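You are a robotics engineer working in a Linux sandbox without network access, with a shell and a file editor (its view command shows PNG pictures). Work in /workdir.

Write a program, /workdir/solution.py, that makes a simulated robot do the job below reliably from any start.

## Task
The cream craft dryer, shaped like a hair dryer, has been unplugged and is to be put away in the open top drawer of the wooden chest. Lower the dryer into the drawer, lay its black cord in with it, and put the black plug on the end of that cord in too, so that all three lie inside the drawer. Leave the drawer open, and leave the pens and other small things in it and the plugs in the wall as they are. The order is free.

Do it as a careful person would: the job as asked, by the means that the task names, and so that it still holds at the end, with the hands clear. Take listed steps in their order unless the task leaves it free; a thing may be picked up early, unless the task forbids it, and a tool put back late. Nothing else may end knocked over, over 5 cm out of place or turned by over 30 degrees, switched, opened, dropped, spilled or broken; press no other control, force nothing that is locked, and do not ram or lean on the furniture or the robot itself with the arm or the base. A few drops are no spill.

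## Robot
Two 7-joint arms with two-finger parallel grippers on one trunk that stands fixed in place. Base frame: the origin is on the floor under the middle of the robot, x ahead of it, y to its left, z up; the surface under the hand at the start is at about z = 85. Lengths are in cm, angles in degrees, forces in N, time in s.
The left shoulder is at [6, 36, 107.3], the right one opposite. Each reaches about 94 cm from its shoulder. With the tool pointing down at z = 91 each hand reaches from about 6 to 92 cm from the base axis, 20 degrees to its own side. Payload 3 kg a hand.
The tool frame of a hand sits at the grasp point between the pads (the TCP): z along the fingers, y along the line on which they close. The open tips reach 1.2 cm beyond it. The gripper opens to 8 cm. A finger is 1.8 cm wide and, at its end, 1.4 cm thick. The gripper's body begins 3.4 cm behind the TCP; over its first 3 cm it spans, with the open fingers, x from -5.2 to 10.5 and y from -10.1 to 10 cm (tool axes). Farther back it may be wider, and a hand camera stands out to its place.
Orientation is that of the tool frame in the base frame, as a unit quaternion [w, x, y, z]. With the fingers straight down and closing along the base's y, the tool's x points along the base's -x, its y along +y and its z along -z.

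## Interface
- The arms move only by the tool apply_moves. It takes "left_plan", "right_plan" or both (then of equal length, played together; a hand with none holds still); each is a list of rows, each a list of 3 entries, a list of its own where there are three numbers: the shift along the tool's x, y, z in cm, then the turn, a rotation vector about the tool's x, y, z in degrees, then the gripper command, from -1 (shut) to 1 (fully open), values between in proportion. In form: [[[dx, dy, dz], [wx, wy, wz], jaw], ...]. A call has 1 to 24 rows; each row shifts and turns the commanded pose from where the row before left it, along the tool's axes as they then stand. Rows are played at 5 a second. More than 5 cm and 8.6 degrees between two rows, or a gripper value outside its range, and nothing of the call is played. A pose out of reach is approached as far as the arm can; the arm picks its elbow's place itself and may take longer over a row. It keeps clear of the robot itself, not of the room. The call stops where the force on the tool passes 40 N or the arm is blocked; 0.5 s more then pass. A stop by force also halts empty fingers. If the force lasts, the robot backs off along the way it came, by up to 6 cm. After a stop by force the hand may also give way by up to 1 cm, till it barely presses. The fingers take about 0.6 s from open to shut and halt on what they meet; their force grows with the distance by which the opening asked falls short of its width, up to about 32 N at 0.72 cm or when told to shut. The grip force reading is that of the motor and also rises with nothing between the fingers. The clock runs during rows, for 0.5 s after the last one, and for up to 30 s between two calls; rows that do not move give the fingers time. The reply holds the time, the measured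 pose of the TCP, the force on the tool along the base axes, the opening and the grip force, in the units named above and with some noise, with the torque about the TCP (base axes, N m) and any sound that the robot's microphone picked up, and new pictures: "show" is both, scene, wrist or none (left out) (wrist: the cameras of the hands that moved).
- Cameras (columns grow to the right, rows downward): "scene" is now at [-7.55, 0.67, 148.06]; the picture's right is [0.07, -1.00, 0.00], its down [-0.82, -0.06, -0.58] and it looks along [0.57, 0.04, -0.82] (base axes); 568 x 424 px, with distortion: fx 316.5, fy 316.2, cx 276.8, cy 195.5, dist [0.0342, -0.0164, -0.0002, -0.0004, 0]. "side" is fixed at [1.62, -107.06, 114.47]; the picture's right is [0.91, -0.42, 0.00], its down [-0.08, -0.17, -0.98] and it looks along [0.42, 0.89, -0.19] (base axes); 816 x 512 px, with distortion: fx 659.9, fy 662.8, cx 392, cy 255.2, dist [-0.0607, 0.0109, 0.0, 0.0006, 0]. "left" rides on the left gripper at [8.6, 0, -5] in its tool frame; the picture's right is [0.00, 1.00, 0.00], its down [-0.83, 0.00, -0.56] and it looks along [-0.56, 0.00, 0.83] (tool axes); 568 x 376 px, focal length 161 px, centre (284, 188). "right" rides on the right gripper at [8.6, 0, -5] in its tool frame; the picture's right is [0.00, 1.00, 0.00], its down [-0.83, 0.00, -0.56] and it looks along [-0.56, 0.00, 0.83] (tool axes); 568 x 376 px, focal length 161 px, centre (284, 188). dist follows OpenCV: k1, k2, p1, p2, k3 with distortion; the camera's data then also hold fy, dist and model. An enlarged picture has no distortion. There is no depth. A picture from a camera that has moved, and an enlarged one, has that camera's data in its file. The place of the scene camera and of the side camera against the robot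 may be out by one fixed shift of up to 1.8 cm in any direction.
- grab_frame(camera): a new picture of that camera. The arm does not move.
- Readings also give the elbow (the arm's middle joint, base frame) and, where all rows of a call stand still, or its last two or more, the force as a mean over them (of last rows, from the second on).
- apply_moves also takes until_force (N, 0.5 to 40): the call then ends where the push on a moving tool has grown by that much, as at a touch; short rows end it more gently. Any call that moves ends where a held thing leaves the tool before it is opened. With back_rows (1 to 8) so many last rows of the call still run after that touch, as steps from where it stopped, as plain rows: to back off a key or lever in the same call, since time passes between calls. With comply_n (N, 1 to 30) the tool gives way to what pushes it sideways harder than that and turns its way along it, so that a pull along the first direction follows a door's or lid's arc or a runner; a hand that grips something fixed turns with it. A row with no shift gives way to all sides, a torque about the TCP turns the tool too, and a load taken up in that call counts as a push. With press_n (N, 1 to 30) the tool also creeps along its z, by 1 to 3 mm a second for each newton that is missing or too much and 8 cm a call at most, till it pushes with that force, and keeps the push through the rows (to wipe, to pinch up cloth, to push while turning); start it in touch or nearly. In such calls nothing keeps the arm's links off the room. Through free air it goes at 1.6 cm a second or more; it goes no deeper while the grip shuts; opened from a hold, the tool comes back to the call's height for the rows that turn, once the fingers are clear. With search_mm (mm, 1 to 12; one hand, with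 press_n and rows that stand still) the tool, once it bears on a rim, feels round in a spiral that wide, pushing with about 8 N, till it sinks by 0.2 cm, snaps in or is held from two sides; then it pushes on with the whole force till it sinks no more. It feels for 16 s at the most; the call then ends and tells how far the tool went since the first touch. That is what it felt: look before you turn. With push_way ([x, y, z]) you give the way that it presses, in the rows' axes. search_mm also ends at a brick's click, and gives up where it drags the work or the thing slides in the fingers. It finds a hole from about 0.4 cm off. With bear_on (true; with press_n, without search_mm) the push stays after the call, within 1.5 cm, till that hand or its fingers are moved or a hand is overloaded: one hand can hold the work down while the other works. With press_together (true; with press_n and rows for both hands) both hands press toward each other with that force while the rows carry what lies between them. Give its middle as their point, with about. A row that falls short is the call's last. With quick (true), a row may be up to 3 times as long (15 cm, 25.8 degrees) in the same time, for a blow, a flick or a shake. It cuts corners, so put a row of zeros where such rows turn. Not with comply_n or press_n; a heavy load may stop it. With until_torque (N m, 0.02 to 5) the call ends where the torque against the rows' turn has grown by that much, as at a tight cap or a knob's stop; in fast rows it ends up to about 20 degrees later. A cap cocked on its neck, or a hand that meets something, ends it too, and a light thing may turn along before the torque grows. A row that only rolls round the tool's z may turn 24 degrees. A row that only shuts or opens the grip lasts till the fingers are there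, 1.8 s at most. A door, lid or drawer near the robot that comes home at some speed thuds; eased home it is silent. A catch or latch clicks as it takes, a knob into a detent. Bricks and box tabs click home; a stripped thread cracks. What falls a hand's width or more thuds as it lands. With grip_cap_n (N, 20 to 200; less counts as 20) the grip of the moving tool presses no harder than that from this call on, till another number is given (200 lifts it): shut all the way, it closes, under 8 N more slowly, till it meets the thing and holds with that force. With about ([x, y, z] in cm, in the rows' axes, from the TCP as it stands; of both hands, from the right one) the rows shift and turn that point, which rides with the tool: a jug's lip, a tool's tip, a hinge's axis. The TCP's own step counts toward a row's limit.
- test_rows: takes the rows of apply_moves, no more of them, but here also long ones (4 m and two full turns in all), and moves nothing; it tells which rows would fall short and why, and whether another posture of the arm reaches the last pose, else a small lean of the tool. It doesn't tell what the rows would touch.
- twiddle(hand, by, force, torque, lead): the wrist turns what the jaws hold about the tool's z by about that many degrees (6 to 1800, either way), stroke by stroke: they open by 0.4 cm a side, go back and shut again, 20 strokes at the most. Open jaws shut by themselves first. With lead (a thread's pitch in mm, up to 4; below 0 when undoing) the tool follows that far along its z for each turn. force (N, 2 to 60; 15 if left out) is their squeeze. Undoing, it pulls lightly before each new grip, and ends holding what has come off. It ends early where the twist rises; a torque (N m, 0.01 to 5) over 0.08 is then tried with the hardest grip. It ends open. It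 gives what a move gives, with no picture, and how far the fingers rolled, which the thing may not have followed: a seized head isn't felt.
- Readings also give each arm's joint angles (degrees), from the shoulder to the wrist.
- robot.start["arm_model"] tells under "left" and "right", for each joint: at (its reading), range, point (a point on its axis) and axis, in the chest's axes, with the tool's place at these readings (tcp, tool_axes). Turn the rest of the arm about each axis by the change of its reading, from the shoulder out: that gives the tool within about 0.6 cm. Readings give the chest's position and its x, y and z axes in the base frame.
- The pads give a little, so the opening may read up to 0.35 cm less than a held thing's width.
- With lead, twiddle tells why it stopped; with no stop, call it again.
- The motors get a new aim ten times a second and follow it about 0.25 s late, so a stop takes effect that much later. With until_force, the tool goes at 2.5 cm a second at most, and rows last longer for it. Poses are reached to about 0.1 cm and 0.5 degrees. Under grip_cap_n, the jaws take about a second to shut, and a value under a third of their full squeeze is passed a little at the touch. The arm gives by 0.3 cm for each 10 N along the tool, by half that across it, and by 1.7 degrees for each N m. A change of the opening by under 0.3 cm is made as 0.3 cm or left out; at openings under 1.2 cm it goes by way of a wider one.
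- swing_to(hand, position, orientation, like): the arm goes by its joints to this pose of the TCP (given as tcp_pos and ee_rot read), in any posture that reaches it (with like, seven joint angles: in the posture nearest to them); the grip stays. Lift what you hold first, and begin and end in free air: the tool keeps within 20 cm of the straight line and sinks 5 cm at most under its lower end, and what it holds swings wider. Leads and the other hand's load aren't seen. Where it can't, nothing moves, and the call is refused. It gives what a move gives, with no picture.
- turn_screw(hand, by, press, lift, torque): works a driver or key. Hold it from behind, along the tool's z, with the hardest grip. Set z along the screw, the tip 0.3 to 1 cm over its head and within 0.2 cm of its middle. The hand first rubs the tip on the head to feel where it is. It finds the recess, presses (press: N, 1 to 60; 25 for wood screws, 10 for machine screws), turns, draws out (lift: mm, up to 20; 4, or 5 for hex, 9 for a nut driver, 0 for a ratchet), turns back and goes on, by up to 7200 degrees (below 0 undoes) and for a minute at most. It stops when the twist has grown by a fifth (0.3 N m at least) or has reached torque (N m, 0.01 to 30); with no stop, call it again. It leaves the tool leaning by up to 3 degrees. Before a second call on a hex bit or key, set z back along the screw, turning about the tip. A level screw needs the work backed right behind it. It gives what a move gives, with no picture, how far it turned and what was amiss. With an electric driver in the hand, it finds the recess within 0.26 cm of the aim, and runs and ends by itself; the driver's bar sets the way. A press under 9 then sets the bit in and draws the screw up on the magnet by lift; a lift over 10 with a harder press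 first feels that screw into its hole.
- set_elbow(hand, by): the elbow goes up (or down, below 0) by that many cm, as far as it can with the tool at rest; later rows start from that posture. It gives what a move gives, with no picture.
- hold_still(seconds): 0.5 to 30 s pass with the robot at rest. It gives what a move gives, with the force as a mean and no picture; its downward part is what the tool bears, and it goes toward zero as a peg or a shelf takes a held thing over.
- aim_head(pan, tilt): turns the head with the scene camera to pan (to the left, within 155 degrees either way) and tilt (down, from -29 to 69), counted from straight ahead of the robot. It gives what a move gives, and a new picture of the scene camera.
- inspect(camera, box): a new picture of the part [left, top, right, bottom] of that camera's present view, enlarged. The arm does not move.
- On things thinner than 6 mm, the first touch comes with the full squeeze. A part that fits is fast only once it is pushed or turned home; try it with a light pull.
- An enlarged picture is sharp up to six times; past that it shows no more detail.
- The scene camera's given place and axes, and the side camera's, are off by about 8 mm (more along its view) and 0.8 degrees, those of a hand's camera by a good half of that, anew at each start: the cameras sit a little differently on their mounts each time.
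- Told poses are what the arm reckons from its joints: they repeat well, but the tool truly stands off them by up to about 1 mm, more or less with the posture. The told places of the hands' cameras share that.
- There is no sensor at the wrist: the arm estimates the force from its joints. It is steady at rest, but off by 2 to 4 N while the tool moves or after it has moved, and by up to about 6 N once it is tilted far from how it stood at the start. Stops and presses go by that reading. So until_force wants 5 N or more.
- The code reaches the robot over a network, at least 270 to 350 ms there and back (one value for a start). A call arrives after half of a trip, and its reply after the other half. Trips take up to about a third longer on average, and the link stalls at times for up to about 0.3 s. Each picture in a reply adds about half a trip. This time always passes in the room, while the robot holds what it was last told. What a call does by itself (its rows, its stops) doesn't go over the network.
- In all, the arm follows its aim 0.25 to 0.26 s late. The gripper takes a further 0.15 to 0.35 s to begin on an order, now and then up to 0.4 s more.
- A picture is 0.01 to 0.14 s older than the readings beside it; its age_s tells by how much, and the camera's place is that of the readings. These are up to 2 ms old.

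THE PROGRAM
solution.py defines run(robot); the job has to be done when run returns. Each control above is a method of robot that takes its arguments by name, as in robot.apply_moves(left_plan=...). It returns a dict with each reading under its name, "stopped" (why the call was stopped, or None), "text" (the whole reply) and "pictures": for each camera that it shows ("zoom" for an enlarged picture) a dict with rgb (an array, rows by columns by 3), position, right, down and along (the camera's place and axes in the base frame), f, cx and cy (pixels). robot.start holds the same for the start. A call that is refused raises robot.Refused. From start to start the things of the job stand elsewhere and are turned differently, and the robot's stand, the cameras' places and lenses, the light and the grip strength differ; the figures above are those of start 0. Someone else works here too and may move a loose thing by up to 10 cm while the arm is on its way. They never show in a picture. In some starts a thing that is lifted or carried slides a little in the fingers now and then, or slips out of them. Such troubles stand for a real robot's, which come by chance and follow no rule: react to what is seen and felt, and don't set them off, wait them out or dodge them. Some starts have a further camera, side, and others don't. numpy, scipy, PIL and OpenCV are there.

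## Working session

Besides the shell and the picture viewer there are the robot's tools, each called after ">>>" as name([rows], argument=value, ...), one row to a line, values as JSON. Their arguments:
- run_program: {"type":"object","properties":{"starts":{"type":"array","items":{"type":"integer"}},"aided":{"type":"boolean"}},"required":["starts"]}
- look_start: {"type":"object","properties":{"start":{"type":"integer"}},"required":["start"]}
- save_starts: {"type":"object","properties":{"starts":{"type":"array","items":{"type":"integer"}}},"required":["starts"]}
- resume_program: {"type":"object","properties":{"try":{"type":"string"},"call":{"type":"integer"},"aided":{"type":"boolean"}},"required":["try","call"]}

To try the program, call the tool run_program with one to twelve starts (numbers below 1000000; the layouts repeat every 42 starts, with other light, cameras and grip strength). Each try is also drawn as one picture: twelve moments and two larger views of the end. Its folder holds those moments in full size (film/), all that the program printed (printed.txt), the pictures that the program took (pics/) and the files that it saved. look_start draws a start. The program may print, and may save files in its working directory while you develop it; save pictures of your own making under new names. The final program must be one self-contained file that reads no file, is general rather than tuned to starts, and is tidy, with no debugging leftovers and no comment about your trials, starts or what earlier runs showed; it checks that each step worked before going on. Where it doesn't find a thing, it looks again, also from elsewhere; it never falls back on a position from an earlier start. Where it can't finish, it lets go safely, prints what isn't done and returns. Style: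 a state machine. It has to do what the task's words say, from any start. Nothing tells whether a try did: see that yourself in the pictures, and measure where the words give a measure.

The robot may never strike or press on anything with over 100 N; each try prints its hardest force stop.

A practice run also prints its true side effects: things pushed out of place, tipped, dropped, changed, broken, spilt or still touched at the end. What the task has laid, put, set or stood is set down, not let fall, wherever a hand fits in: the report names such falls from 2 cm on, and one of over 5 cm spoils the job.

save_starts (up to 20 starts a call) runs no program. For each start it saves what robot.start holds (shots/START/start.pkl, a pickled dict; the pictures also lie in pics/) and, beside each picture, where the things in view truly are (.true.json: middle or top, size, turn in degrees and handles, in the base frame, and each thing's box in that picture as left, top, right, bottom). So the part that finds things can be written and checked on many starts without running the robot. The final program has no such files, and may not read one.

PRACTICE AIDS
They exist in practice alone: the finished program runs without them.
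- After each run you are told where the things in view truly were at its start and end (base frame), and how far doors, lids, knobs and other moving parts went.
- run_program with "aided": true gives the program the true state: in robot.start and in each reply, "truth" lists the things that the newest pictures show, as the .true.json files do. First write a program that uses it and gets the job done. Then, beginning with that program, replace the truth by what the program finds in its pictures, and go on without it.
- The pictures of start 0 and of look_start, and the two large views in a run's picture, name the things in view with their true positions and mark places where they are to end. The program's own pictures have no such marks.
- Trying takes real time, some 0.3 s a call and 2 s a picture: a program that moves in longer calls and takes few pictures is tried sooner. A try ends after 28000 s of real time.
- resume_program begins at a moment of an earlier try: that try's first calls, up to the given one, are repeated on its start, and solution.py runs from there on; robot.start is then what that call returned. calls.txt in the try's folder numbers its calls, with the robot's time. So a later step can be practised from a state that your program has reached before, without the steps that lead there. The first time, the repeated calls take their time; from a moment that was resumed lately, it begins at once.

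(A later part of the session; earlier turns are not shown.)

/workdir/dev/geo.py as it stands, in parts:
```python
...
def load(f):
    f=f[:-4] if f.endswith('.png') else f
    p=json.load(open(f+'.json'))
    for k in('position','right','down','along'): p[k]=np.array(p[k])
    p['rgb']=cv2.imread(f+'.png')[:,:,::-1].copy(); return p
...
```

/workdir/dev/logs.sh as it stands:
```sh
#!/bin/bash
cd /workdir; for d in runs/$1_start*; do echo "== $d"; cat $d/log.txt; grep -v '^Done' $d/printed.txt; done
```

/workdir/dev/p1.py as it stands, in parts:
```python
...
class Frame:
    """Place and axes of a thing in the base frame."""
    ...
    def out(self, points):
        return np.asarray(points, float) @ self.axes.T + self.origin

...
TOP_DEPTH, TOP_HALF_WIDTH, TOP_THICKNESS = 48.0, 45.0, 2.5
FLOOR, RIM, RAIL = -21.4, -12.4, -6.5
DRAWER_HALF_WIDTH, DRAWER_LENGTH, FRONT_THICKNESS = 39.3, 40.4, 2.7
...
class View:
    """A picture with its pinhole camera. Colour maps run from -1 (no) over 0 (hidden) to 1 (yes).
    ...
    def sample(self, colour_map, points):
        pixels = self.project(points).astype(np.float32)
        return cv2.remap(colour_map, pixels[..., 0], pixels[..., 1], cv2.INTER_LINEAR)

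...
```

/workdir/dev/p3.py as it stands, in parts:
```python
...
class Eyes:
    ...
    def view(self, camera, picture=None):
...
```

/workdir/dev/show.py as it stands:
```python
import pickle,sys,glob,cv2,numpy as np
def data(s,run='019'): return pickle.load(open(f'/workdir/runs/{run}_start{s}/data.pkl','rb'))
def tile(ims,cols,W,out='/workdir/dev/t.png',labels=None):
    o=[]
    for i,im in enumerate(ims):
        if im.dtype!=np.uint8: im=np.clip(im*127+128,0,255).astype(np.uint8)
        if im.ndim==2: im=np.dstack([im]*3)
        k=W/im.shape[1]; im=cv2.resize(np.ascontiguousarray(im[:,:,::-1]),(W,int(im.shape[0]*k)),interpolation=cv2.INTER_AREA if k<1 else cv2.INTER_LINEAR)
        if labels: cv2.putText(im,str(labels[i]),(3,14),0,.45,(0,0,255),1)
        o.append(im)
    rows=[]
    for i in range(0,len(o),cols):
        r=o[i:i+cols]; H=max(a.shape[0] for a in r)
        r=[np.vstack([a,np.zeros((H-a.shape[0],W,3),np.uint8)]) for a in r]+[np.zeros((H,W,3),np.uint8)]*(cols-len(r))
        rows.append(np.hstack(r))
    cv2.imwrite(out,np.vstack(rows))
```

>>> run_program(starts=[3,5,10,11,22,23,9,12], aided=true)

```text
start 3: the program ran to its end; ended at 225 s after 87 calls; force stops 0; side effects: dryer is still touched; dryer plug is still touched; picture: runs/029_start3/film.png
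truly, at the start (base frame, cm): craft dryer middle [77.5, -10.1, 90.9], turned 0.0 degrees; top craft chest drawer inside top [49.2, 15.0, 63.6], turned -90.0 degrees; craft dryer cord middle [58.2, 4.8, 84.9]; craft dryer plug middle [58.6, 25.4, 87.0], turned 161.0 degrees; light box power button middle [63.8, -19.5, 87.2], slid to -0.0 (shut 0.0, open 0.2); dryer switch middle [73.8, -12.8, 91.5], slid to 0.0 (shut 0.0, open 1.4); rubber stamp middle [65.0, 55.0, 88.9], turned 0.0 degrees; light box middle [77.8, -3.0, 86.1], turned -90.0 degrees; desk lamp middle [80.9, 45.0, 107.8], turned -90.0 degrees; desk lamp switch middle [88.1, 40.3, 87.2], slid to -0.0 (shut 0.0, open 0.2); eraser middle [51.9, -12.1, 64.1], turned -91.0 degrees; highlighter middle [61.1, -0.3, 64.4], turned -95.0 degrees; light box cord middle [100.0, -14.0, 87.8]; light box plug middle [103.8, -19.0, 100.0], turned -90.0 degrees; eraser middle [60.8, 47.0, 64.1], turned -61.0 degrees; pencil middle [40.5, 36.2, 63.9], turned -121.0 degrees
truly, at the end (base frame, cm): craft dryer middle [39.3, -3.3, 95.2], turned 0.0 degrees; top craft chest drawer inside top [49.2, 15.0, 63.6], turned -90.0 degrees; craft dryer cord middle [32.3, 9.2, 82.5]; craft dryer plug middle [41.5, 29.8, 97.0], turned -105.0 degrees; dryer switch middle [35.6, -6.0, 95.0], slid to -0.0 (shut 0.0, open 1.4); top craft chest drawer middle [42.5, 15.0, 68.1], slid to 30.0 (shut 0.0, open 39.3); pencil middle [39.4, -2.8, 63.9], turned -99.0 degrees; pencil middle [40.4, 36.1, 63.9], turned -122.0 degrees; light box power button middle [63.8, -19.5, 87.2], slid to -0.0 (shut 0.0, open 0.2); marker pen middle [50.4, 9.4, 64.5], turned -88.0 degrees; rubber stamp middle [65.0, 55.0, 88.9], turned 0.0 degrees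; eraser middle [51.9, -12.1, 64.1], turned -91.0 degrees; highlighter middle [61.1, -0.3, 64.4], turned -95.0 degrees; art brush middle [61.3, 23.5, 64.0], turned -89.0 degrees; light box middle [77.8, -3.0, 86.1], turned -90.0 degrees; eraser middle [60.8, 47.0, 64.1], turned -61.0 degrees
truly, parts that move: light box power button slides from 0 (shut) to 2 (open) mm: -0 at the start, -0 to -0 on the way, -0 at the end; dryer switch slides from 0 (shut) to 14 (open) mm: 0 at the start, 0 to 0 on the way, -0 at the end; desk lamp switch slides from 0 (shut) to 2 (open) mm: -0 at the start, -0 to -0 on the way, -0 at the end; top craft chest drawer slides from 0 (shut) to 393 (open) mm: 300 at the start, 300 to 300 on the way, 300 at the end
Not done. Not seen inside the drawer: cord, dryer, plug

start 5: the program ran to its end; ended at 224 s after 80 calls; force stops 0; side effects: dryer is still touched; dryer plug is still touched; picture: runs/029_start5/film.png
truly, at the start (base frame, cm): craft dryer middle [77.5, -10.1, 90.9], turned 0.0 degrees; top craft chest drawer inside top [49.2, 15.0, 63.6], turned -90.0 degrees; craft dryer cord middle [58.3, 4.6, 85.1]; craft dryer plug middle [59.8, 24.8, 87.1], turned 165.0 degrees; dryer switch middle [73.8, -12.8, 91.5], slid to 0.0 (shut 0.0, open 1.4); light box power button middle [63.8, -19.5, 87.2], slid to -0.0 (shut 0.0, open 0.2); light box middle [77.8, -3.0, 86.1], turned -90.0 degrees; rubber stamp middle [65.0, 55.0, 88.9], turned 0.0 degrees; light box plug middle [103.8, -19.0, 100.0], turned -90.0 degrees; desk lamp middle [80.9, 45.0, 107.8], turned -90.0 degrees; light box cord middle [100.0, -14.0, 87.8]; desk fan vanes middle [81.1, -54.0, 111.5], turned to 0.0 degrees (shut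 0.0, open 180.0); desk lamp switch middle [88.1, 40.3, 87.2], slid to -0.0 (shut 0.0, open 0.2); top craft chest drawer middle [42.5, 15.0, 68.1], slid to 30.0 (shut 0.0, open 39.3)
truly, at the end (base frame, cm): craft dryer middle [45.3, -7.9, 93.2], turned 0.0 degrees; top craft chest drawer inside top [49.2, 15.0, 63.6], turned -90.0 degrees; craft dryer cord middle [37.0, 9.6, 84.5]; craft dryer plug middle [45.1, 38.3, 94.2], turned -105.0 degrees; dryer switch middle [41.6, -10.6, 93.8], slid to 0.0 (shut 0.0, open 1.4); light box power button middle [63.8, -19.5, 87.2], slid to -0.0 (shut 0.0, open 0.2); rubber stamp middle [65.0, 55.0, 88.9], turned 0.0 degrees; pencil middle [40.4, 36.2, 63.9], turned -121.0 degrees; pencil middle [39.4, -2.8, 63.9], turned -99.0 degrees; top craft chest drawer middle [42.5, 15.0, 68.1], slid to 30.0 (shut 0.0, open 39.3); eraser middle [51.9, -12.1, 64.1], turned -91.0 degrees; marker pen middle [50.4, 9.4, 64.5], turned -88.0 degrees; light box middle [77.8, -3.0, 86.1], turned -90.0 degrees; highlighter middle [61.1, -0.3, 64.4], turned -95.0 degrees; eraser middle [60.8, 47.0, 64.1], turned -61.0 degrees; art brush middle [61.3, 23.5, 64.0], turned -89.0 degrees
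truly, parts that move: dryer switch slides from 0 (shut) to 14 (open) mm: 0 at the start, 0 to 0 on the way, 0 at the end; light box power button slides from 0 (shut) to 2 (open) mm: -0 at the start, -0 to -0 on the way, -0 at the end; desk fan vanes turns from 0 (shut) to 180 (open) degrees: 0 at the start, 0 to 0 on the way, 0 at the end; desk lamp switch slides from 0 (shut) to 2 (open) mm: -0 at the start, -0 to -0 on the way, -0 at the end; top craft chest drawer slides from 0 (shut) to 393 (open) mm: 300 at the start, 300 to 300 on the way, 300 at the end
Not done. Not seen inside the drawer: cord, dryer, plug

start 10: the program ran to its end; ended at 91 s after 37 calls; force stops 0; side effects: dryer is still touched; dryer plug is still touched; picture: runs/029_start10/film.png
truly, at the start (base frame, cm): craft dryer middle [82.5, -10.1, 90.9], turned 0.0 degrees; top craft chest drawer inside top [54.2, 15.0, 63.6], turned -90.0 degrees; craft dryer cord middle [61.5, 2.6, 82.0]; craft dryer plug middle [62.1, 28.8, 86.6], turned -113.0 degrees; top craft chest drawer middle [47.5, 15.0, 68.1], slid to 30.0 (shut 0.0, open 39.3); rubber stamp middle [70.0, 55.0, 88.9], turned 0.0 degrees; desk lamp middle [85.9, 45.0, 107.8], turned -90.0 degrees; marker pen middle [55.4, 9.4, 64.5], turned -88.0 degrees; art brush middle [66.3, 23.5, 64.0], turned -89.0 degrees
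truly, at the end (base frame, cm): craft dryer middle [53.7, -9.6, 70.2], turned 0.0 degrees; top craft chest drawer inside top [54.2, 15.0, 63.6], turned -90.0 degrees; craft dryer cord middle [43.8, 9.1, 65.8]; craft dryer plug middle [54.1, 42.0, 65.5], turned -105.0 degrees; dryer switch middle [50.0, -12.3, 70.8], slid to 0.0 (shut 0.0, open 1.4); eraser middle [56.9, -12.1, 64.1], turned -91.0 degrees; pencil middle [45.3, 36.5, 63.9], turned -138.0 degrees; pencil middle [44.4, -2.8, 63.9], turned -99.0 degrees; eraser middle [65.8, 47.0, 64.1], turned -61.0 degrees; highlighter middle [66.1, -0.3, 64.4], turned -95.0 degrees; marker pen middle [55.4, 9.4, 64.5], turned -88.0 degrees; top craft chest drawer middle [47.5, 15.0, 68.1], slid to 30.0 (shut 0.0, open 39.3); art brush middle [66.3, 23.5, 64.0], turned -89.0 degrees; light box power button middle [68.8, -19.5, 87.2], slid to -0.0 (shut 0.0, open 0.2); rubber stamp middle [70.0, 55.0, 88.9], turned 0.0 degrees; light box middle [82.8, -3.0, 86.1], turned -90.0 degrees
truly, parts that move: top craft chest drawer slides from 0 (shut) to 393 (open) mm: 300 at the start, 300 to 300 on the way, 300 at the end; light box power button slides from 0 (shut) to 2 (open) mm: -0 at the start, -0 to -0 on the way, -0 at the end; dryer switch slides from 0 (shut) to 14 (open) mm: 0 at the start, 0 to 0 on the way, 0 at the end; desk lamp switch slides from 0 (shut) to 2 (open) mm: -0 at the start, -0 to -0 on the way, -0 at the end
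Not done. Not seen inside the drawer: cord, dryer, plug

start 11: the program ran to its end; ended at 214 s after 78 calls; force stops 0; side effects: dryer is still touched; dryer plug is still touched; picture: runs/029_start11/film.png
truly, at the start (base frame, cm): craft dryer middle [77.5, -10.1, 90.9], turned 0.0 degrees; top craft chest drawer inside top [49.2, 15.0, 63.6], turned -90.0 degrees; craft dryer cord middle [57.4, 1.5, 82.2]; craft dryer plug middle [63.1, 28.6, 86.9], turned -91.0 degrees; dryer switch middle [73.8, -12.8, 91.5], slid to 0.0 (shut 0.0, open 1.4); light box power button middle [63.8, -19.5, 87.2], slid to -0.0 (shut 0.0, open 0.2); light box middle [77.8, -3.0, 86.1], turned -90.0 degrees; rubber stamp middle [65.0, 55.0, 88.9], turned 0.0 degrees; desk lamp middle [80.9, 45.0, 107.8], turned -90.0 degrees
truly, at the end (base frame, cm): craft dryer middle [39.2, -7.9, 93.5], turned 1.0 degrees; top craft chest drawer inside top [49.2, 15.0, 63.6], turned -90.0 degrees; craft dryer cord middle [31.4, 9.7, 83.8]; craft dryer plug middle [41.3, 39.2, 94.2], turned -92.0 degrees; dryer switch middle [35.5, -10.6, 93.9], slid to 0.0 (shut 0.0, open 1.4); rubber stamp middle [65.0, 55.0, 88.9], turned 0.0 degrees; pencil middle [39.4, -2.8, 63.9], turned -99.0 degrees; pencil middle [40.4, 36.2, 63.9], turned -121.0 degrees; light box power button middle [63.8, -19.5, 87.2], slid to -0.0 (shut 0.0, open 0.2); top craft chest drawer middle [42.5, 15.0, 68.1], slid to 30.0 (shut 0.0, open 39.3); eraser middle [51.9, -12.1, 64.1], turned -91.0 degrees; marker pen middle [50.4, 9.4, 64.5], turned -88.0 degrees; eraser middle [60.8, 47.0, 64.1], turned -61.0 degrees; highlighter middle [61.1, -0.3, 64.4], turned -95.0 degrees; light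 box middle [77.8, -3.0, 86.1], turned -90.0 degrees; art brush middle [61.3, 23.5, 64.0], turned -89.0 degrees
truly, parts that move: dryer switch slides from 0 (shut) to 14 (open) mm: 0 at the start, 0 to 0 on the way, 0 at the end; light box power button slides from 0 (shut) to 2 (open) mm: -0 at the start, -0 to -0 on the way, -0 at the end; top craft chest drawer slides from 0 (shut) to 393 (open) mm: 300 at the start, 300 to 300 on the way, 300 at the end; desk lamp switch slides from 0 (shut) to 2 (open) mm: -0 at the start, -0 to -0 on the way, -0 at the end
Not done. Not seen inside the drawer: cord, dryer, plug

start 22: the program ran to its end; ended at 205 s after 75 calls; force stops 0; side effects: dryer is still touched; dryer plug is still touched; picture: runs/029_start22/film.png
truly, at the start (base frame, cm): craft dryer middle [77.5, -10.1, 90.9], turned 0.0 degrees; top craft chest drawer inside top [49.2, 15.0, 63.6], turned -90.0 degrees; craft dryer cord middle [57.1, -3.9, 82.7]; craft dryer plug middle [56.7, 14.2, 86.9], turned -171.0 degrees; dryer switch middle [73.8, -12.8, 91.5], slid to 0.0 (shut 0.0, open 1.4); light box power button middle [63.8, -19.5, 87.2], slid to -0.0 (shut 0.0, open 0.2); light box middle [77.8, -3.0, 86.1], turned -90.0 degrees; rubber stamp middle [65.0, 55.0, 88.9], turned 0.0 degrees; desk lamp middle [80.9, 45.0, 107.8], turned -90.0 degrees; light box plug middle [103.8, -19.0, 100.0], turned -90.0 degrees; light box cord middle [100.0, -14.0, 87.8]; desk lamp switch middle [88.1, 40.3, 87.2], slid to -0.0 (shut 0.0, open 0.2)
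truly, at the end (base frame, cm): craft dryer middle [49.2, -7.6, 68.3], turned 1.0 degrees; top craft chest drawer inside top [49.2, 15.0, 63.6], turned -90.0 degrees; craft dryer cord middle [40.4, 9.9, 65.8]; craft dryer plug middle [50.5, 40.5, 67.5], turned -105.0 degrees; dryer switch middle [45.5, -10.4, 68.5], slid to 0.0 (shut 0.0, open 1.4); pencil middle [40.5, 36.2, 63.9], turned -121.0 degrees; eraser middle [51.9, -12.1, 64.1], turned -91.0 degrees; pencil middle [39.4, -2.8, 63.9], turned -99.0 degrees; eraser middle [60.8, 47.0, 64.1], turned -61.0 degrees; marker pen middle [50.4, 9.4, 64.5], turned -88.0 degrees; highlighter middle [61.1, -0.3, 64.4], turned -95.0 degrees; top craft chest drawer middle [42.5, 15.0, 68.1], slid to 30.0 (shut 0.0, open 39.3); art brush middle [61.3, 23.5, 64.0], turned -89.0 degrees; light box power button middle [63.8, -19.5, 87.2], slid to -0.0 (shut 0.0, open 0.2); rubber stamp middle [65.0, 55.0, 88.9], turned 0.0 degrees; light box middle [77.8, -3.0, 86.1], turned -90.0 degrees
truly, parts that move: dryer switch slides from 0 (shut) to 14 (open) mm: 0 at the start, 0 to 0 on the way, 0 at the end; light box power button slides from 0 (shut) to 2 (open) mm: -0 at the start, -0 to -0 on the way, -0 at the end; desk lamp switch slides from 0 (shut) to 2 (open) mm: -0 at the start, -0 to -0 on the way, -0 at the end; top craft chest drawer slides from 0 (shut) to 393 (open) mm: 300 at the start, 300 to 300 on the way, 300 at the end
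Not done. Not seen inside the drawer: cord, dryer, plug

start 23: the program ran to its end; ended at 218 s after 79 calls; force stops 0; side effects: dryer is still touched; dryer plug is still touched; picture: runs/029_start23/film.png
truly, at the start (base frame, cm): craft dryer middle [77.5, -15.1, 90.9], turned 0.0 degrees; top craft chest drawer inside top [49.2, 10.0, 63.6], turned -90.0 degrees; craft dryer cord middle [59.5, -5.2, 86.1]; craft dryer plug middle [67.8, 26.6, 87.1], turned -11.0 degrees; dryer switch middle [73.8, -17.8, 91.5], slid to 0.0 (shut 0.0, open 1.4); light box power button middle [63.8, -24.5, 87.2], slid to -0.0 (shut 0.0, open 0.2); light box middle [77.8, -8.0, 86.1], turned -90.0 degrees; rubber stamp middle [65.0, 50.0, 88.9], turned 0.0 degrees; desk lamp middle [80.9, 40.0, 107.8], turned -90.0 degrees; desk lamp switch middle [88.1, 35.3, 87.2], slid to -0.0 (shut 0.0, open 0.2); light box plug middle [103.8, -24.0, 100.0], turned -90.0 degrees; light box cord middle [100.0, -19.0, 87.8]; desk fan vanes middle [81.1, -59.0, 111.5], turned to 0.0 degrees (shut 0.0, open 180.0); art brush middle [61.3, 18.5, 64.0], turned -89.0 degrees; eraser middle [51.9, -17.1, 64.1], turned -91.0 degrees; eraser middle [60.8, 42.0, 64.1], turned -61.0 degrees
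truly, at the end (base frame, cm): craft dryer middle [39.5, -12.6, 93.3], turned 0.0 degrees; top craft chest drawer inside top [49.2, 10.0, 63.6], turned -90.0 degrees; craft dryer cord middle [39.0, 4.0, 88.3]; craft dryer plug middle [41.1, 34.5, 93.9], turned 75.0 degrees; dryer switch middle [35.8, -15.3, 93.9], slid to 0.0 (shut 0.0, open 1.4); rubber stamp middle [65.0, 50.0, 88.9], turned 0.0 degrees; pencil middle [39.6, -7.8, 63.9], turned -100.0 degrees; pencil middle [40.5, 31.2, 63.9], turned -121.0 degrees; light box power button middle [63.8, -24.5, 87.2], slid to -0.0 (shut 0.0, open 0.2); top craft chest drawer middle [42.5, 10.0, 68.1], slid to 30.0 (shut 0.0, open 39.3); marker pen middle [50.4, 4.4, 64.5], turned -88.0 degrees; eraser middle [51.9, -17.1, 64.1], turned -91.0 degrees; eraser middle [60.8, 42.0, 64.1], turned -61.0 degrees; highlighter middle [61.1, -5.3, 64.4], turned -95.0 degrees; light box middle [77.8, -8.0, 86.1], turned -90.0 degrees; art brush middle [61.3, 18.5, 64.0], turned -89.0 degrees
truly, parts that move: dryer switch slides from 0 (shut) to 14 (open) mm: 0 at the start, 0 to 0 on the way, 0 at the end; light box power button slides from 0 (shut) to 2 (open) mm: -0 at the start, -0 to -0 on the way, -0 at the end; desk lamp switch slides from 0 (shut) to 2 (open) mm: -0 at the start, -0 to -0 on the way, -0 at the end; desk fan vanes turns from 0 (shut) to 180 (open) degrees: 0 at the start, 0 to 0 on the way, 0 at the end; top craft chest drawer slides from 0 (shut) to 393 (open) mm: 300 at the start, 300 to 300 on the way, 300 at the end
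Not done. Not seen inside the drawer: cord, dryer, plug

start 9: the program ran to its end; ended at 228 s after 79 calls; force stops 0; side effects: dryer is still touched; dryer plug is still touched; picture: runs/029_start9/film.png
truly, at the start (base frame, cm): craft dryer middle [77.5, -10.1, 90.9], turned 0.0 degrees; top craft chest drawer inside top [49.2, 15.0, 63.6], turned -90.0 degrees; craft dryer cord middle [62.7, -2.1, 86.9]; craft dryer plug middle [76.8, 26.2, 87.0], turned -1.0 degrees; dryer switch middle [73.8, -12.8, 91.5], slid to 0.0 (shut 0.0, open 1.4); light box power button middle [63.8, -19.5, 87.2], slid to -0.0 (shut 0.0, open 0.2); light box middle [77.8, -3.0, 86.1], turned -90.0 degrees; rubber stamp middle [65.0, 55.0, 88.9], turned 0.0 degrees; desk lamp middle [80.9, 45.0, 107.8], turned -90.0 degrees; desk lamp switch middle [88.1, 40.3, 87.2], slid to -0.0 (shut 0.0, open 0.2); light box plug middle [103.8, -19.0, 100.0], turned -90.0 degrees
truly, at the end (base frame, cm): craft dryer middle [44.9, -8.2, 92.8], turned -1.0 degrees; top craft chest drawer inside top [49.2, 15.0, 63.6], turned -90.0 degrees; craft dryer cord middle [42.1, 7.6, 84.7]; craft dryer plug middle [44.5, 38.7, 94.1], turned 75.0 degrees; dryer switch middle [41.1, -10.9, 92.3], slid to -0.0 (shut 0.0, open 1.4); light box power button middle [63.8, -19.5, 87.2], slid to -0.0 (shut 0.0, open 0.2); rubber stamp middle [65.0, 55.0, 88.9], turned 0.0 degrees; pencil middle [39.4, -2.8, 63.9], turned -99.0 degrees; pencil middle [40.5, 36.2, 63.9], turned -121.0 degrees; top craft chest drawer middle [42.5, 15.0, 68.1], slid to 30.0 (shut 0.0, open 39.3); eraser middle [51.9, -12.1, 64.1], turned -91.0 degrees; marker pen middle [50.4, 9.4, 64.5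], turned -88.0 degrees; highlighter middle [61.1, -0.3, 64.4], turned -95.0 degrees; light box middle [77.8, -3.0, 86.1], turned -90.0 degrees; eraser middle [60.8, 47.0, 64.1], turned -61.0 degrees; art brush middle [61.3, 23.5, 64.0], turned -89.0 degrees
truly, parts that move: dryer switch slides from 0 (shut) to 14 (open) mm: 0 at the start, 0 to 0 on the way, -0 at the end; light box power button slides from 0 (shut) to 2 (open) mm: -0 at the start, -0 to -0 on the way, -0 at the end; desk lamp switch slides from 0 (shut) to 2 (open) mm: -0 at the start, -0 to -0 on the way, -0 at the end; top craft chest drawer slides from 0 (shut) to 393 (open) mm: 300 at the start, 300 to 300 on the way, 300 at the end
Not done. Not seen inside the drawer: cord, dryer, plug

start 12: the program ran to its end; ended at 75 s after 33 calls; force stops 0; side effects: dryer is still touched; picture: runs/029_start12/film.png
truly, at the start (base frame, cm): craft dryer middle [82.5, -10.1, 90.9], turned 0.0 degrees; top craft chest drawer inside top [54.2, 15.0, 63.6], turned -90.0 degrees; craft dryer cord middle [63.4, 4.2, 85.0]; craft dryer plug middle [69.9, 27.6, 87.1], turned -139.0 degrees; rubber stamp middle [70.0, 55.0, 88.9], turned 0.0 degrees; top craft chest drawer middle [47.5, 15.0, 68.1], slid to 30.0 (shut 0.0, open 39.3)
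truly, at the end (base frame, cm): craft dryer middle [67.9, -8.5, 94.2], turned 1.0 degrees; top craft chest drawer inside top [54.2, 15.0, 63.6], turned -90.0 degrees; craft dryer cord middle [58.8, 5.8, 79.4]; craft dryer plug middle [66.6, 29.6, 87.1], turned -110.0 degrees; dryer switch middle [64.2, -11.2, 94.8], slid to -0.0 (shut 0.0, open 1.4); light box middle [82.8, -3.0, 86.1], turned -90.0 degrees; light box power button middle [68.8, -19.5, 87.2], slid to -0.0 (shut 0.0, open 0.2); rubber stamp middle [70.0, 55.0, 88.9], turned 0.0 degrees; art brush middle [66.3, 23.5, 64.0], turned -89.0 degrees; desk lamp middle [85.9, 45.0, 107.8], turned -90.0 degrees; desk lamp switch middle [93.1, 40.3, 87.2], slid to -0.0 (shut 0.0, open 0.2); highlighter middle [66.1, -0.3, 64.4], turned -95.0 degrees; eraser middle [65.8, 47.0, 64.1], turned -61.0 degrees; top craft chest drawer middle [47.5, 15.0, 68.1], slid to 30.0 (shut 0.0, open 39.3); eraser middle [56.9, -12.1, 64.1], turned -91.0 degrees; pencil middle [45.5, 36.2, 63.9], turned -121.0 degrees
truly, parts that move: top craft chest drawer slides from 0 (shut) to 393 (open) mm: 300 at the start, 300 to 300 on the way, 300 at the end; light box power button slides from 0 (shut) to 2 (open) mm: -0 at the start, -0 to -0 on the way, -0 at the end; dryer switch slides from 0 (shut) to 14 (open) mm: 0 at the start, 0 to 0 on the way, -0 at the end; desk lamp switch slides from 0 (shut) to 2 (open) mm: -0 at the start, -0 to -0 on the way, -0 at the end
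Not done. Not seen inside the drawer: cord, dryer, plug
```

```bash
cd /workdir/dev; ./logs.sh 029 | grep -E '^==|^V|STOP|Error'
```

```text
== runs/029_start10
  STOP 36 90.0 stopped in row 17 (left hand): the force on the tool changed ('l', [-5.6, 27.0, -16.1], [-0.9, 0.0, -0.9], 3.5) ('r', [-6.2, -19.5, -14.1], [-0.4, 1.0, -0.6], 7.2)
== runs/029_start11
V C 0.0/0 0.0/0 0.0/0 | 0.0/0 0.1/0 0.0/0 top 67.3 xmin -18
V E 0.0/0 0.0/0 0.0/0 | 0.0/0 0.0/0 0.0/0 top 67.1 xmin -17
V A 0.0/0 0.0/0 0.0/0 | 0.0/0 0.0/0 0.0/0 top 68.0 xmin -21
V B 0.0/0 0.0/0 0.0/0 | 0.0/0 0.0/0 0.0/0 top 66.9 xmin -17
== runs/029_start12
  STOP 32 73.4 stopped in row 3 (left hand): the held thing left the tool;  ('l', [5.5, 16.1, 6.7], [0.0, -0.3, -0.3], 0.0) ('r', [7.8, -17.8, 10.0], [0.1, -2.5, -4.7], 7.2)
== runs/029_start22
V C 0.0/0 0.0/0 0.0/0 | 0.0/0 0.0/0 0.0/0 top 70.7 xmin -13
V E 0.0/0 0.0/0 0.0/0 | 0.0/0 0.0/0 0.0/0 top 70.0 xmin -13
V A 0.0/0 0.0/0 0.0/0 | 0.0/0 0.0/0 0.0/0 top 70.6 xmin -13
  STOP 74 204.0 stopped in row 18 (right hand): the force on the tool change ('l', [-5.2, 25.8, -17.4], [1.2, 0.3, -0.9], 3.55) ('r', [-6.1, -17.1, -15.2], [-0.8, 0.5, -3.6], 7.14)
== runs/029_start23
V C 0.0/0 0.0/0 0.0/0 | 0.0/0 0.0/0 0.0/0 top 71.4 xmin -16
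V E 0.0/0 0.0/0 0.0/0 | 0.0/0 0.0/0 0.0/0 top 71.3 xmin -15
V A 0.0/0 0.0/0 0.0/0 | 0.0/0 0.0/0 0.0/0 top 71.4 xmin -16
V B 0.1/1 0.0/0 0.0/0 | 0.2/1 0.0/0 0.0/0 top 71.4 xmin -16
== runs/029_start3
V E 0.0/0 0.0/0 0.0/0 | 0.0/0 0.0/0 0.0/0 top 66.6 xmin -16
V A 0.0/0 0.0/0 0.0/0 | 0.0/0 0.0/0 0.0/0 top 66.6 xmin -20
V B 0.0/0 0.1/0 0.0/0 | 0.0/0 0.1/0 0.0/0 top 66.7 xmin -20
V C 0.0/0 0.1/1 0.0/0 | 0.0/0 0.1/1 0.0/0 top 66.8 xmin -16
== runs/029_start5
V B 0.0/0 0.0/0 0.0/0 | 0.0/0 0.1/0 0.0/0 top 67.1 xmin -20
V C 0.0/0 0.0/0 0.0/0 | 0.0/0 0.0/0 0.0/0 top 67.1 xmin -20
V E 0.0/0 0.0/0 0.0/0 | 0.0/0 0.0/0 0.0/0 top 67.2 xmin -16
V A 0.0/0 0.0/0 0.0/0 | 0.0/0 0.0/0 0.0/0 top 67.1 xmin -21
== runs/029_start9
V B 0.0/0 0.0/0 0.0/0 | 0.0/0 0.0/0 0.0/0 top 67.9 xmin -16
V C 0.0/0 0.0/0 0.0/0 | 0.0/0 0.0/0 0.0/0 top 67.9 xmin -15
V E 0.0/0 0.0/0 0.0/0 | 0.0/0 0.0/0 0.0/0 top 67.8 xmin -15
V A 0.0/0 0.0/0 0.0/0 | 0.0/0 0.0/0 0.0/0 top 67.9 xmin -15
```

```bash
cd /workdir/dev; cat > k1.py <<'EOF'
from t0 import *
def borders(opening):
    along=np.arange(-42,42,.2); side=np.arange(1-opening,-1,.2); across=np.linspace(0,1,9)[:,None]
    def band(x,y,z): return np.dstack(np.broadcast_arrays(x,y,z))
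    return [band(.8+2*across,along,.3),band(-opening-FRONT_THICKNESS+.3+1.2*across,along,-TOP_THICKNESS+.3),
            band(side,DRAWER_HALF_WIDTH-.3,RIM-1-2*across),band(side,.3-DRAWER_HALF_WIDTH,RIM-1-2*across)]
if __name__=='__main__':
    rows=[]
    for d,i in (('028_start22',0),('028_start22',-1),('026_start11',-1),('026_start2',0),('026_start2',-1),('026_start4',0),('026_start1',-1)):
        vs,c,o,t=pickle.load(open(f'../runs/{d}/views.pkl','rb'))['views'][i]
        _,c,o,t=pickle.load(open(f'../runs/{d}/views.pkl','rb'))['views'][-1]; c=Frame(*c)
        for h,a in vs:
            v=View(*a); r=np.hstack([np.pad(v.sample(v.rgb*v.seen[...,None],c.out(b)),((0,2),(0,6),(0,0))) for b in borders(o)]); rows.append(r)
        rows.append(np.full((4,r.shape[1],3),255.))
    im=np.vstack(rows).clip(0,255).astype(np.uint8); cv2.imwrite('t.png',cv2.resize(im,None,fx=1.3,fy=1.6)[...,::-1])
EOF
python3 k1.py
```

```text
Traceback (most recent call last):
  File "/workdir/dev/k1.py", line 15, in <module>
    im=np.vstack(rows).clip(0,255).astype(np.uint8); cv2.imwrite('t.png',cv2.resize(im,None,fx=1.3,fy=1.6)[...,::-1])
       ~~~~~~~~~^^^^^^
ValueError: all the input array dimensions except for the concatenation axis must match exactly, but along dimension 1, the array at index 0 has size 1108 and the array at index 10 has size 1106
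```

View /workdir/dev/t.png

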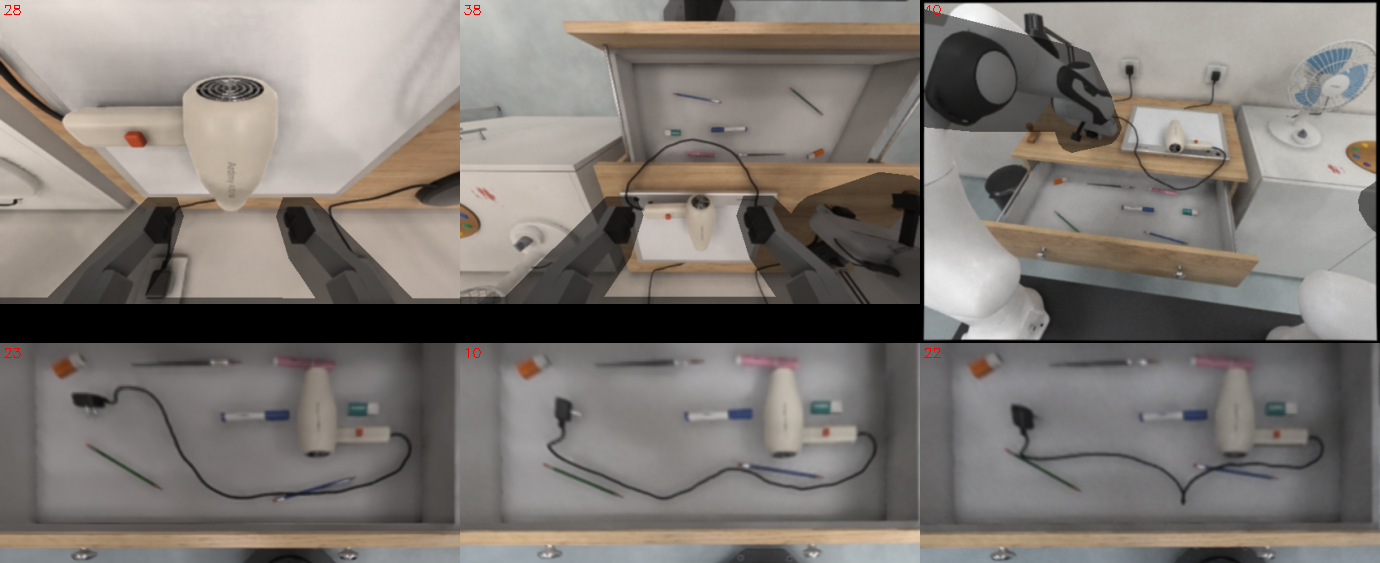

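```bash
cd /workdir/dev; sed -i 's/np.arange(1-opening,-1,.2)/np.linspace(1-opening,-1,120)/' k1.py; rm t.png; python3 k1.py
```

```text
(no output)
```

View /workdir/dev/t.png

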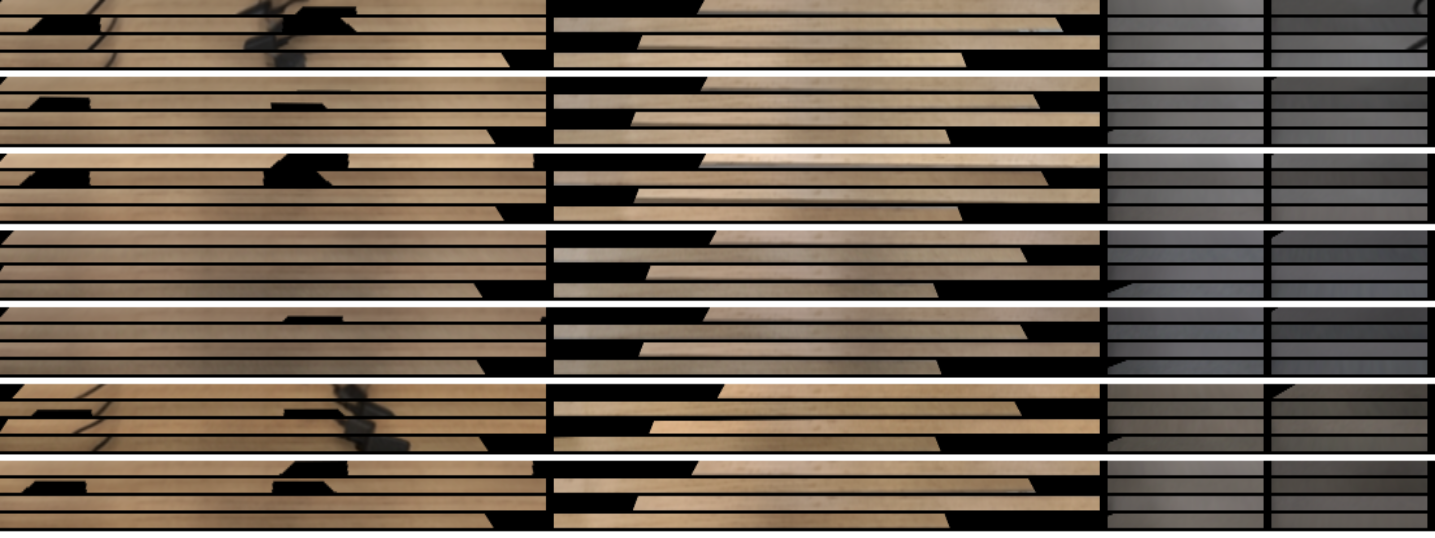

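```bash
cd /workdir/dev; cat >> p2.py <<'EOF'


def cord_over_border(views, chest, opening):
    """Whether a dark line crosses the edge of the top, the drawer's front or the rim of one of its sides."""
    wide, deep = np.arange(-42, 42, 0.2), np.arange(1 - opening, -1, 0.2)
    across = np.linspace(0, 1, 9)[:, None]
    bands = [(0.8 + 2 * across, wide, 0.3), (0.3 - opening - FRONT_THICKNESS + 1.2 * across, wide, 0.3 - TOP_THICKNESS)]
    bands += [(deep, side * (DRAWER_HALF_WIDTH - 0.3), RIM - 0.5 - 2 * across) for side in (1, -1)]

    def crossed(view, points):
        light = view.sample(view.light(), points)
        dark = (light < 0.72 * cv2.morphologyEx(light, cv2.MORPH_CLOSE, np.ones((1, 21))))
        return (dark & (view.sample(view.seen, points) > 0.99)).any(axis=1).mean() > 0.7

    return any(sum(crossed(view, chest.out(np.dstack(np.broadcast_arrays(*band)))) for view in views) >= 2
               for band in bands)
EOF
cat > k2.py <<'EOF'
from k1 import *
for d in sorted(glob.glob('../runs/02[368]_start*')):
    V=pickle.load(open(d+'/views.pkl','rb'))['views']; out=[]
    if len(V)<2: continue
    _,c,o,t=V[-1]; c=Frame(*c)
    for vs,_,_,t in V:
        views=[View(*a) for h,a in vs]; sc=[]
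        for b in borders(o):
            p=c.out(b); r=[]
            for v in views:
                l=v.sample(v.light(),p); q=l/np.maximum(cv2.morphologyEx(l,cv2.MORPH_CLOSE,np.ones((1,21))),1); q[~(v.sample(v.seen,p)>.99)]=1
                r.append(np.sort(q.min(axis=1))[6])
            sc.append(sorted(r)[1])
        cd=t.get('craft dryer cord')
        out.append('%s %s xmin %.0f'%(int(cord_over_border(views,c,o)),np.round(min(sc),2),min(p[0] for p in cd['corners'])-c.origin[0]))
    print(d[8:].replace('start',''),' | '.join(out))
EOF
python3 k2.py 2>&1 | paste - - | column -t -s$'\t'
```

```text
bash: column: command not found
```

```bash
cd /workdir/dev; python3 k2.py 2>&1 | paste - -
```

```text
023_0 1 0.27 xmin 2 | 0 0.89 xmin -14	023_13 0 0.86 xmin 13 | 0 0.88 xmin -15
023_16 0 0.81 xmin 9 | 0 0.85 xmin -16	023_30 1 0.36 xmin -7 | 0 0.87 xmin -16
023_33 1 0.15 xmin -9 | 0 0.85 xmin -13	023_36 0 0.88 xmin 13 | 0 0.87 xmin -13
023_4 1 0.4 xmin -8 | 0 0.89 xmin -15	023_7 1 0.39 xmin -6 | 0 0.88 xmin -17
026_0 1 0.25 xmin 2 | 0 0.87 xmin -13	026_1 1 0.25 xmin -4 | 0 0.87 xmin -20
026_11 1 0.25 xmin -0 | 0 0.8 xmin -20	026_12 1 0.4 xmin -2 | 0 0.79 xmin -16
026_2 0 0.88 xmin 12 | 0 0.88 xmin -13	026_3 1 0.4 xmin -2 | 0 0.84 xmin -15
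026_4 1 0.39 xmin -8 | 0 0.9 xmin -16	026_5 1 0.35 xmin -2 | 0 0.86 xmin -16
026_6 0 0.87 xmin 12 | 0 0.87 xmin -15	026_8 0 0.89 xmin 10 | 0 0.85 xmin -13
026_9 1 0.25 xmin -1 | 0 0.86 xmin -16	028_10 1 0.42 xmin -5 | 0 0.84 xmin -16
028_14 1 0.31 xmin -3 | 0 0.87 xmin -16	028_15 1 0.44 xmin 3 | 0 0.86 xmin -15
028_17 1 0.24 xmin 0 | 0 0.84 xmin -13	028_20 0 0.84 xmin 12 | 0 0.91 xmin -16
028_21 1 0.2 xmin -2 | 0 0.84 xmin -20	028_22 1 0.25 xmin -3 | 0 0.85 xmin -13
028_23 1 0.27 xmin -6 | 0 0.85 xmin -16	028_24 0 0.87 xmin 9 | 0 0.88 xmin -16
028_25 1 0.65 xmin 8 | 0 0.89 xmin -16	028_26 0 0.84 xmin 14 | 0 0.87 xmin -13
```

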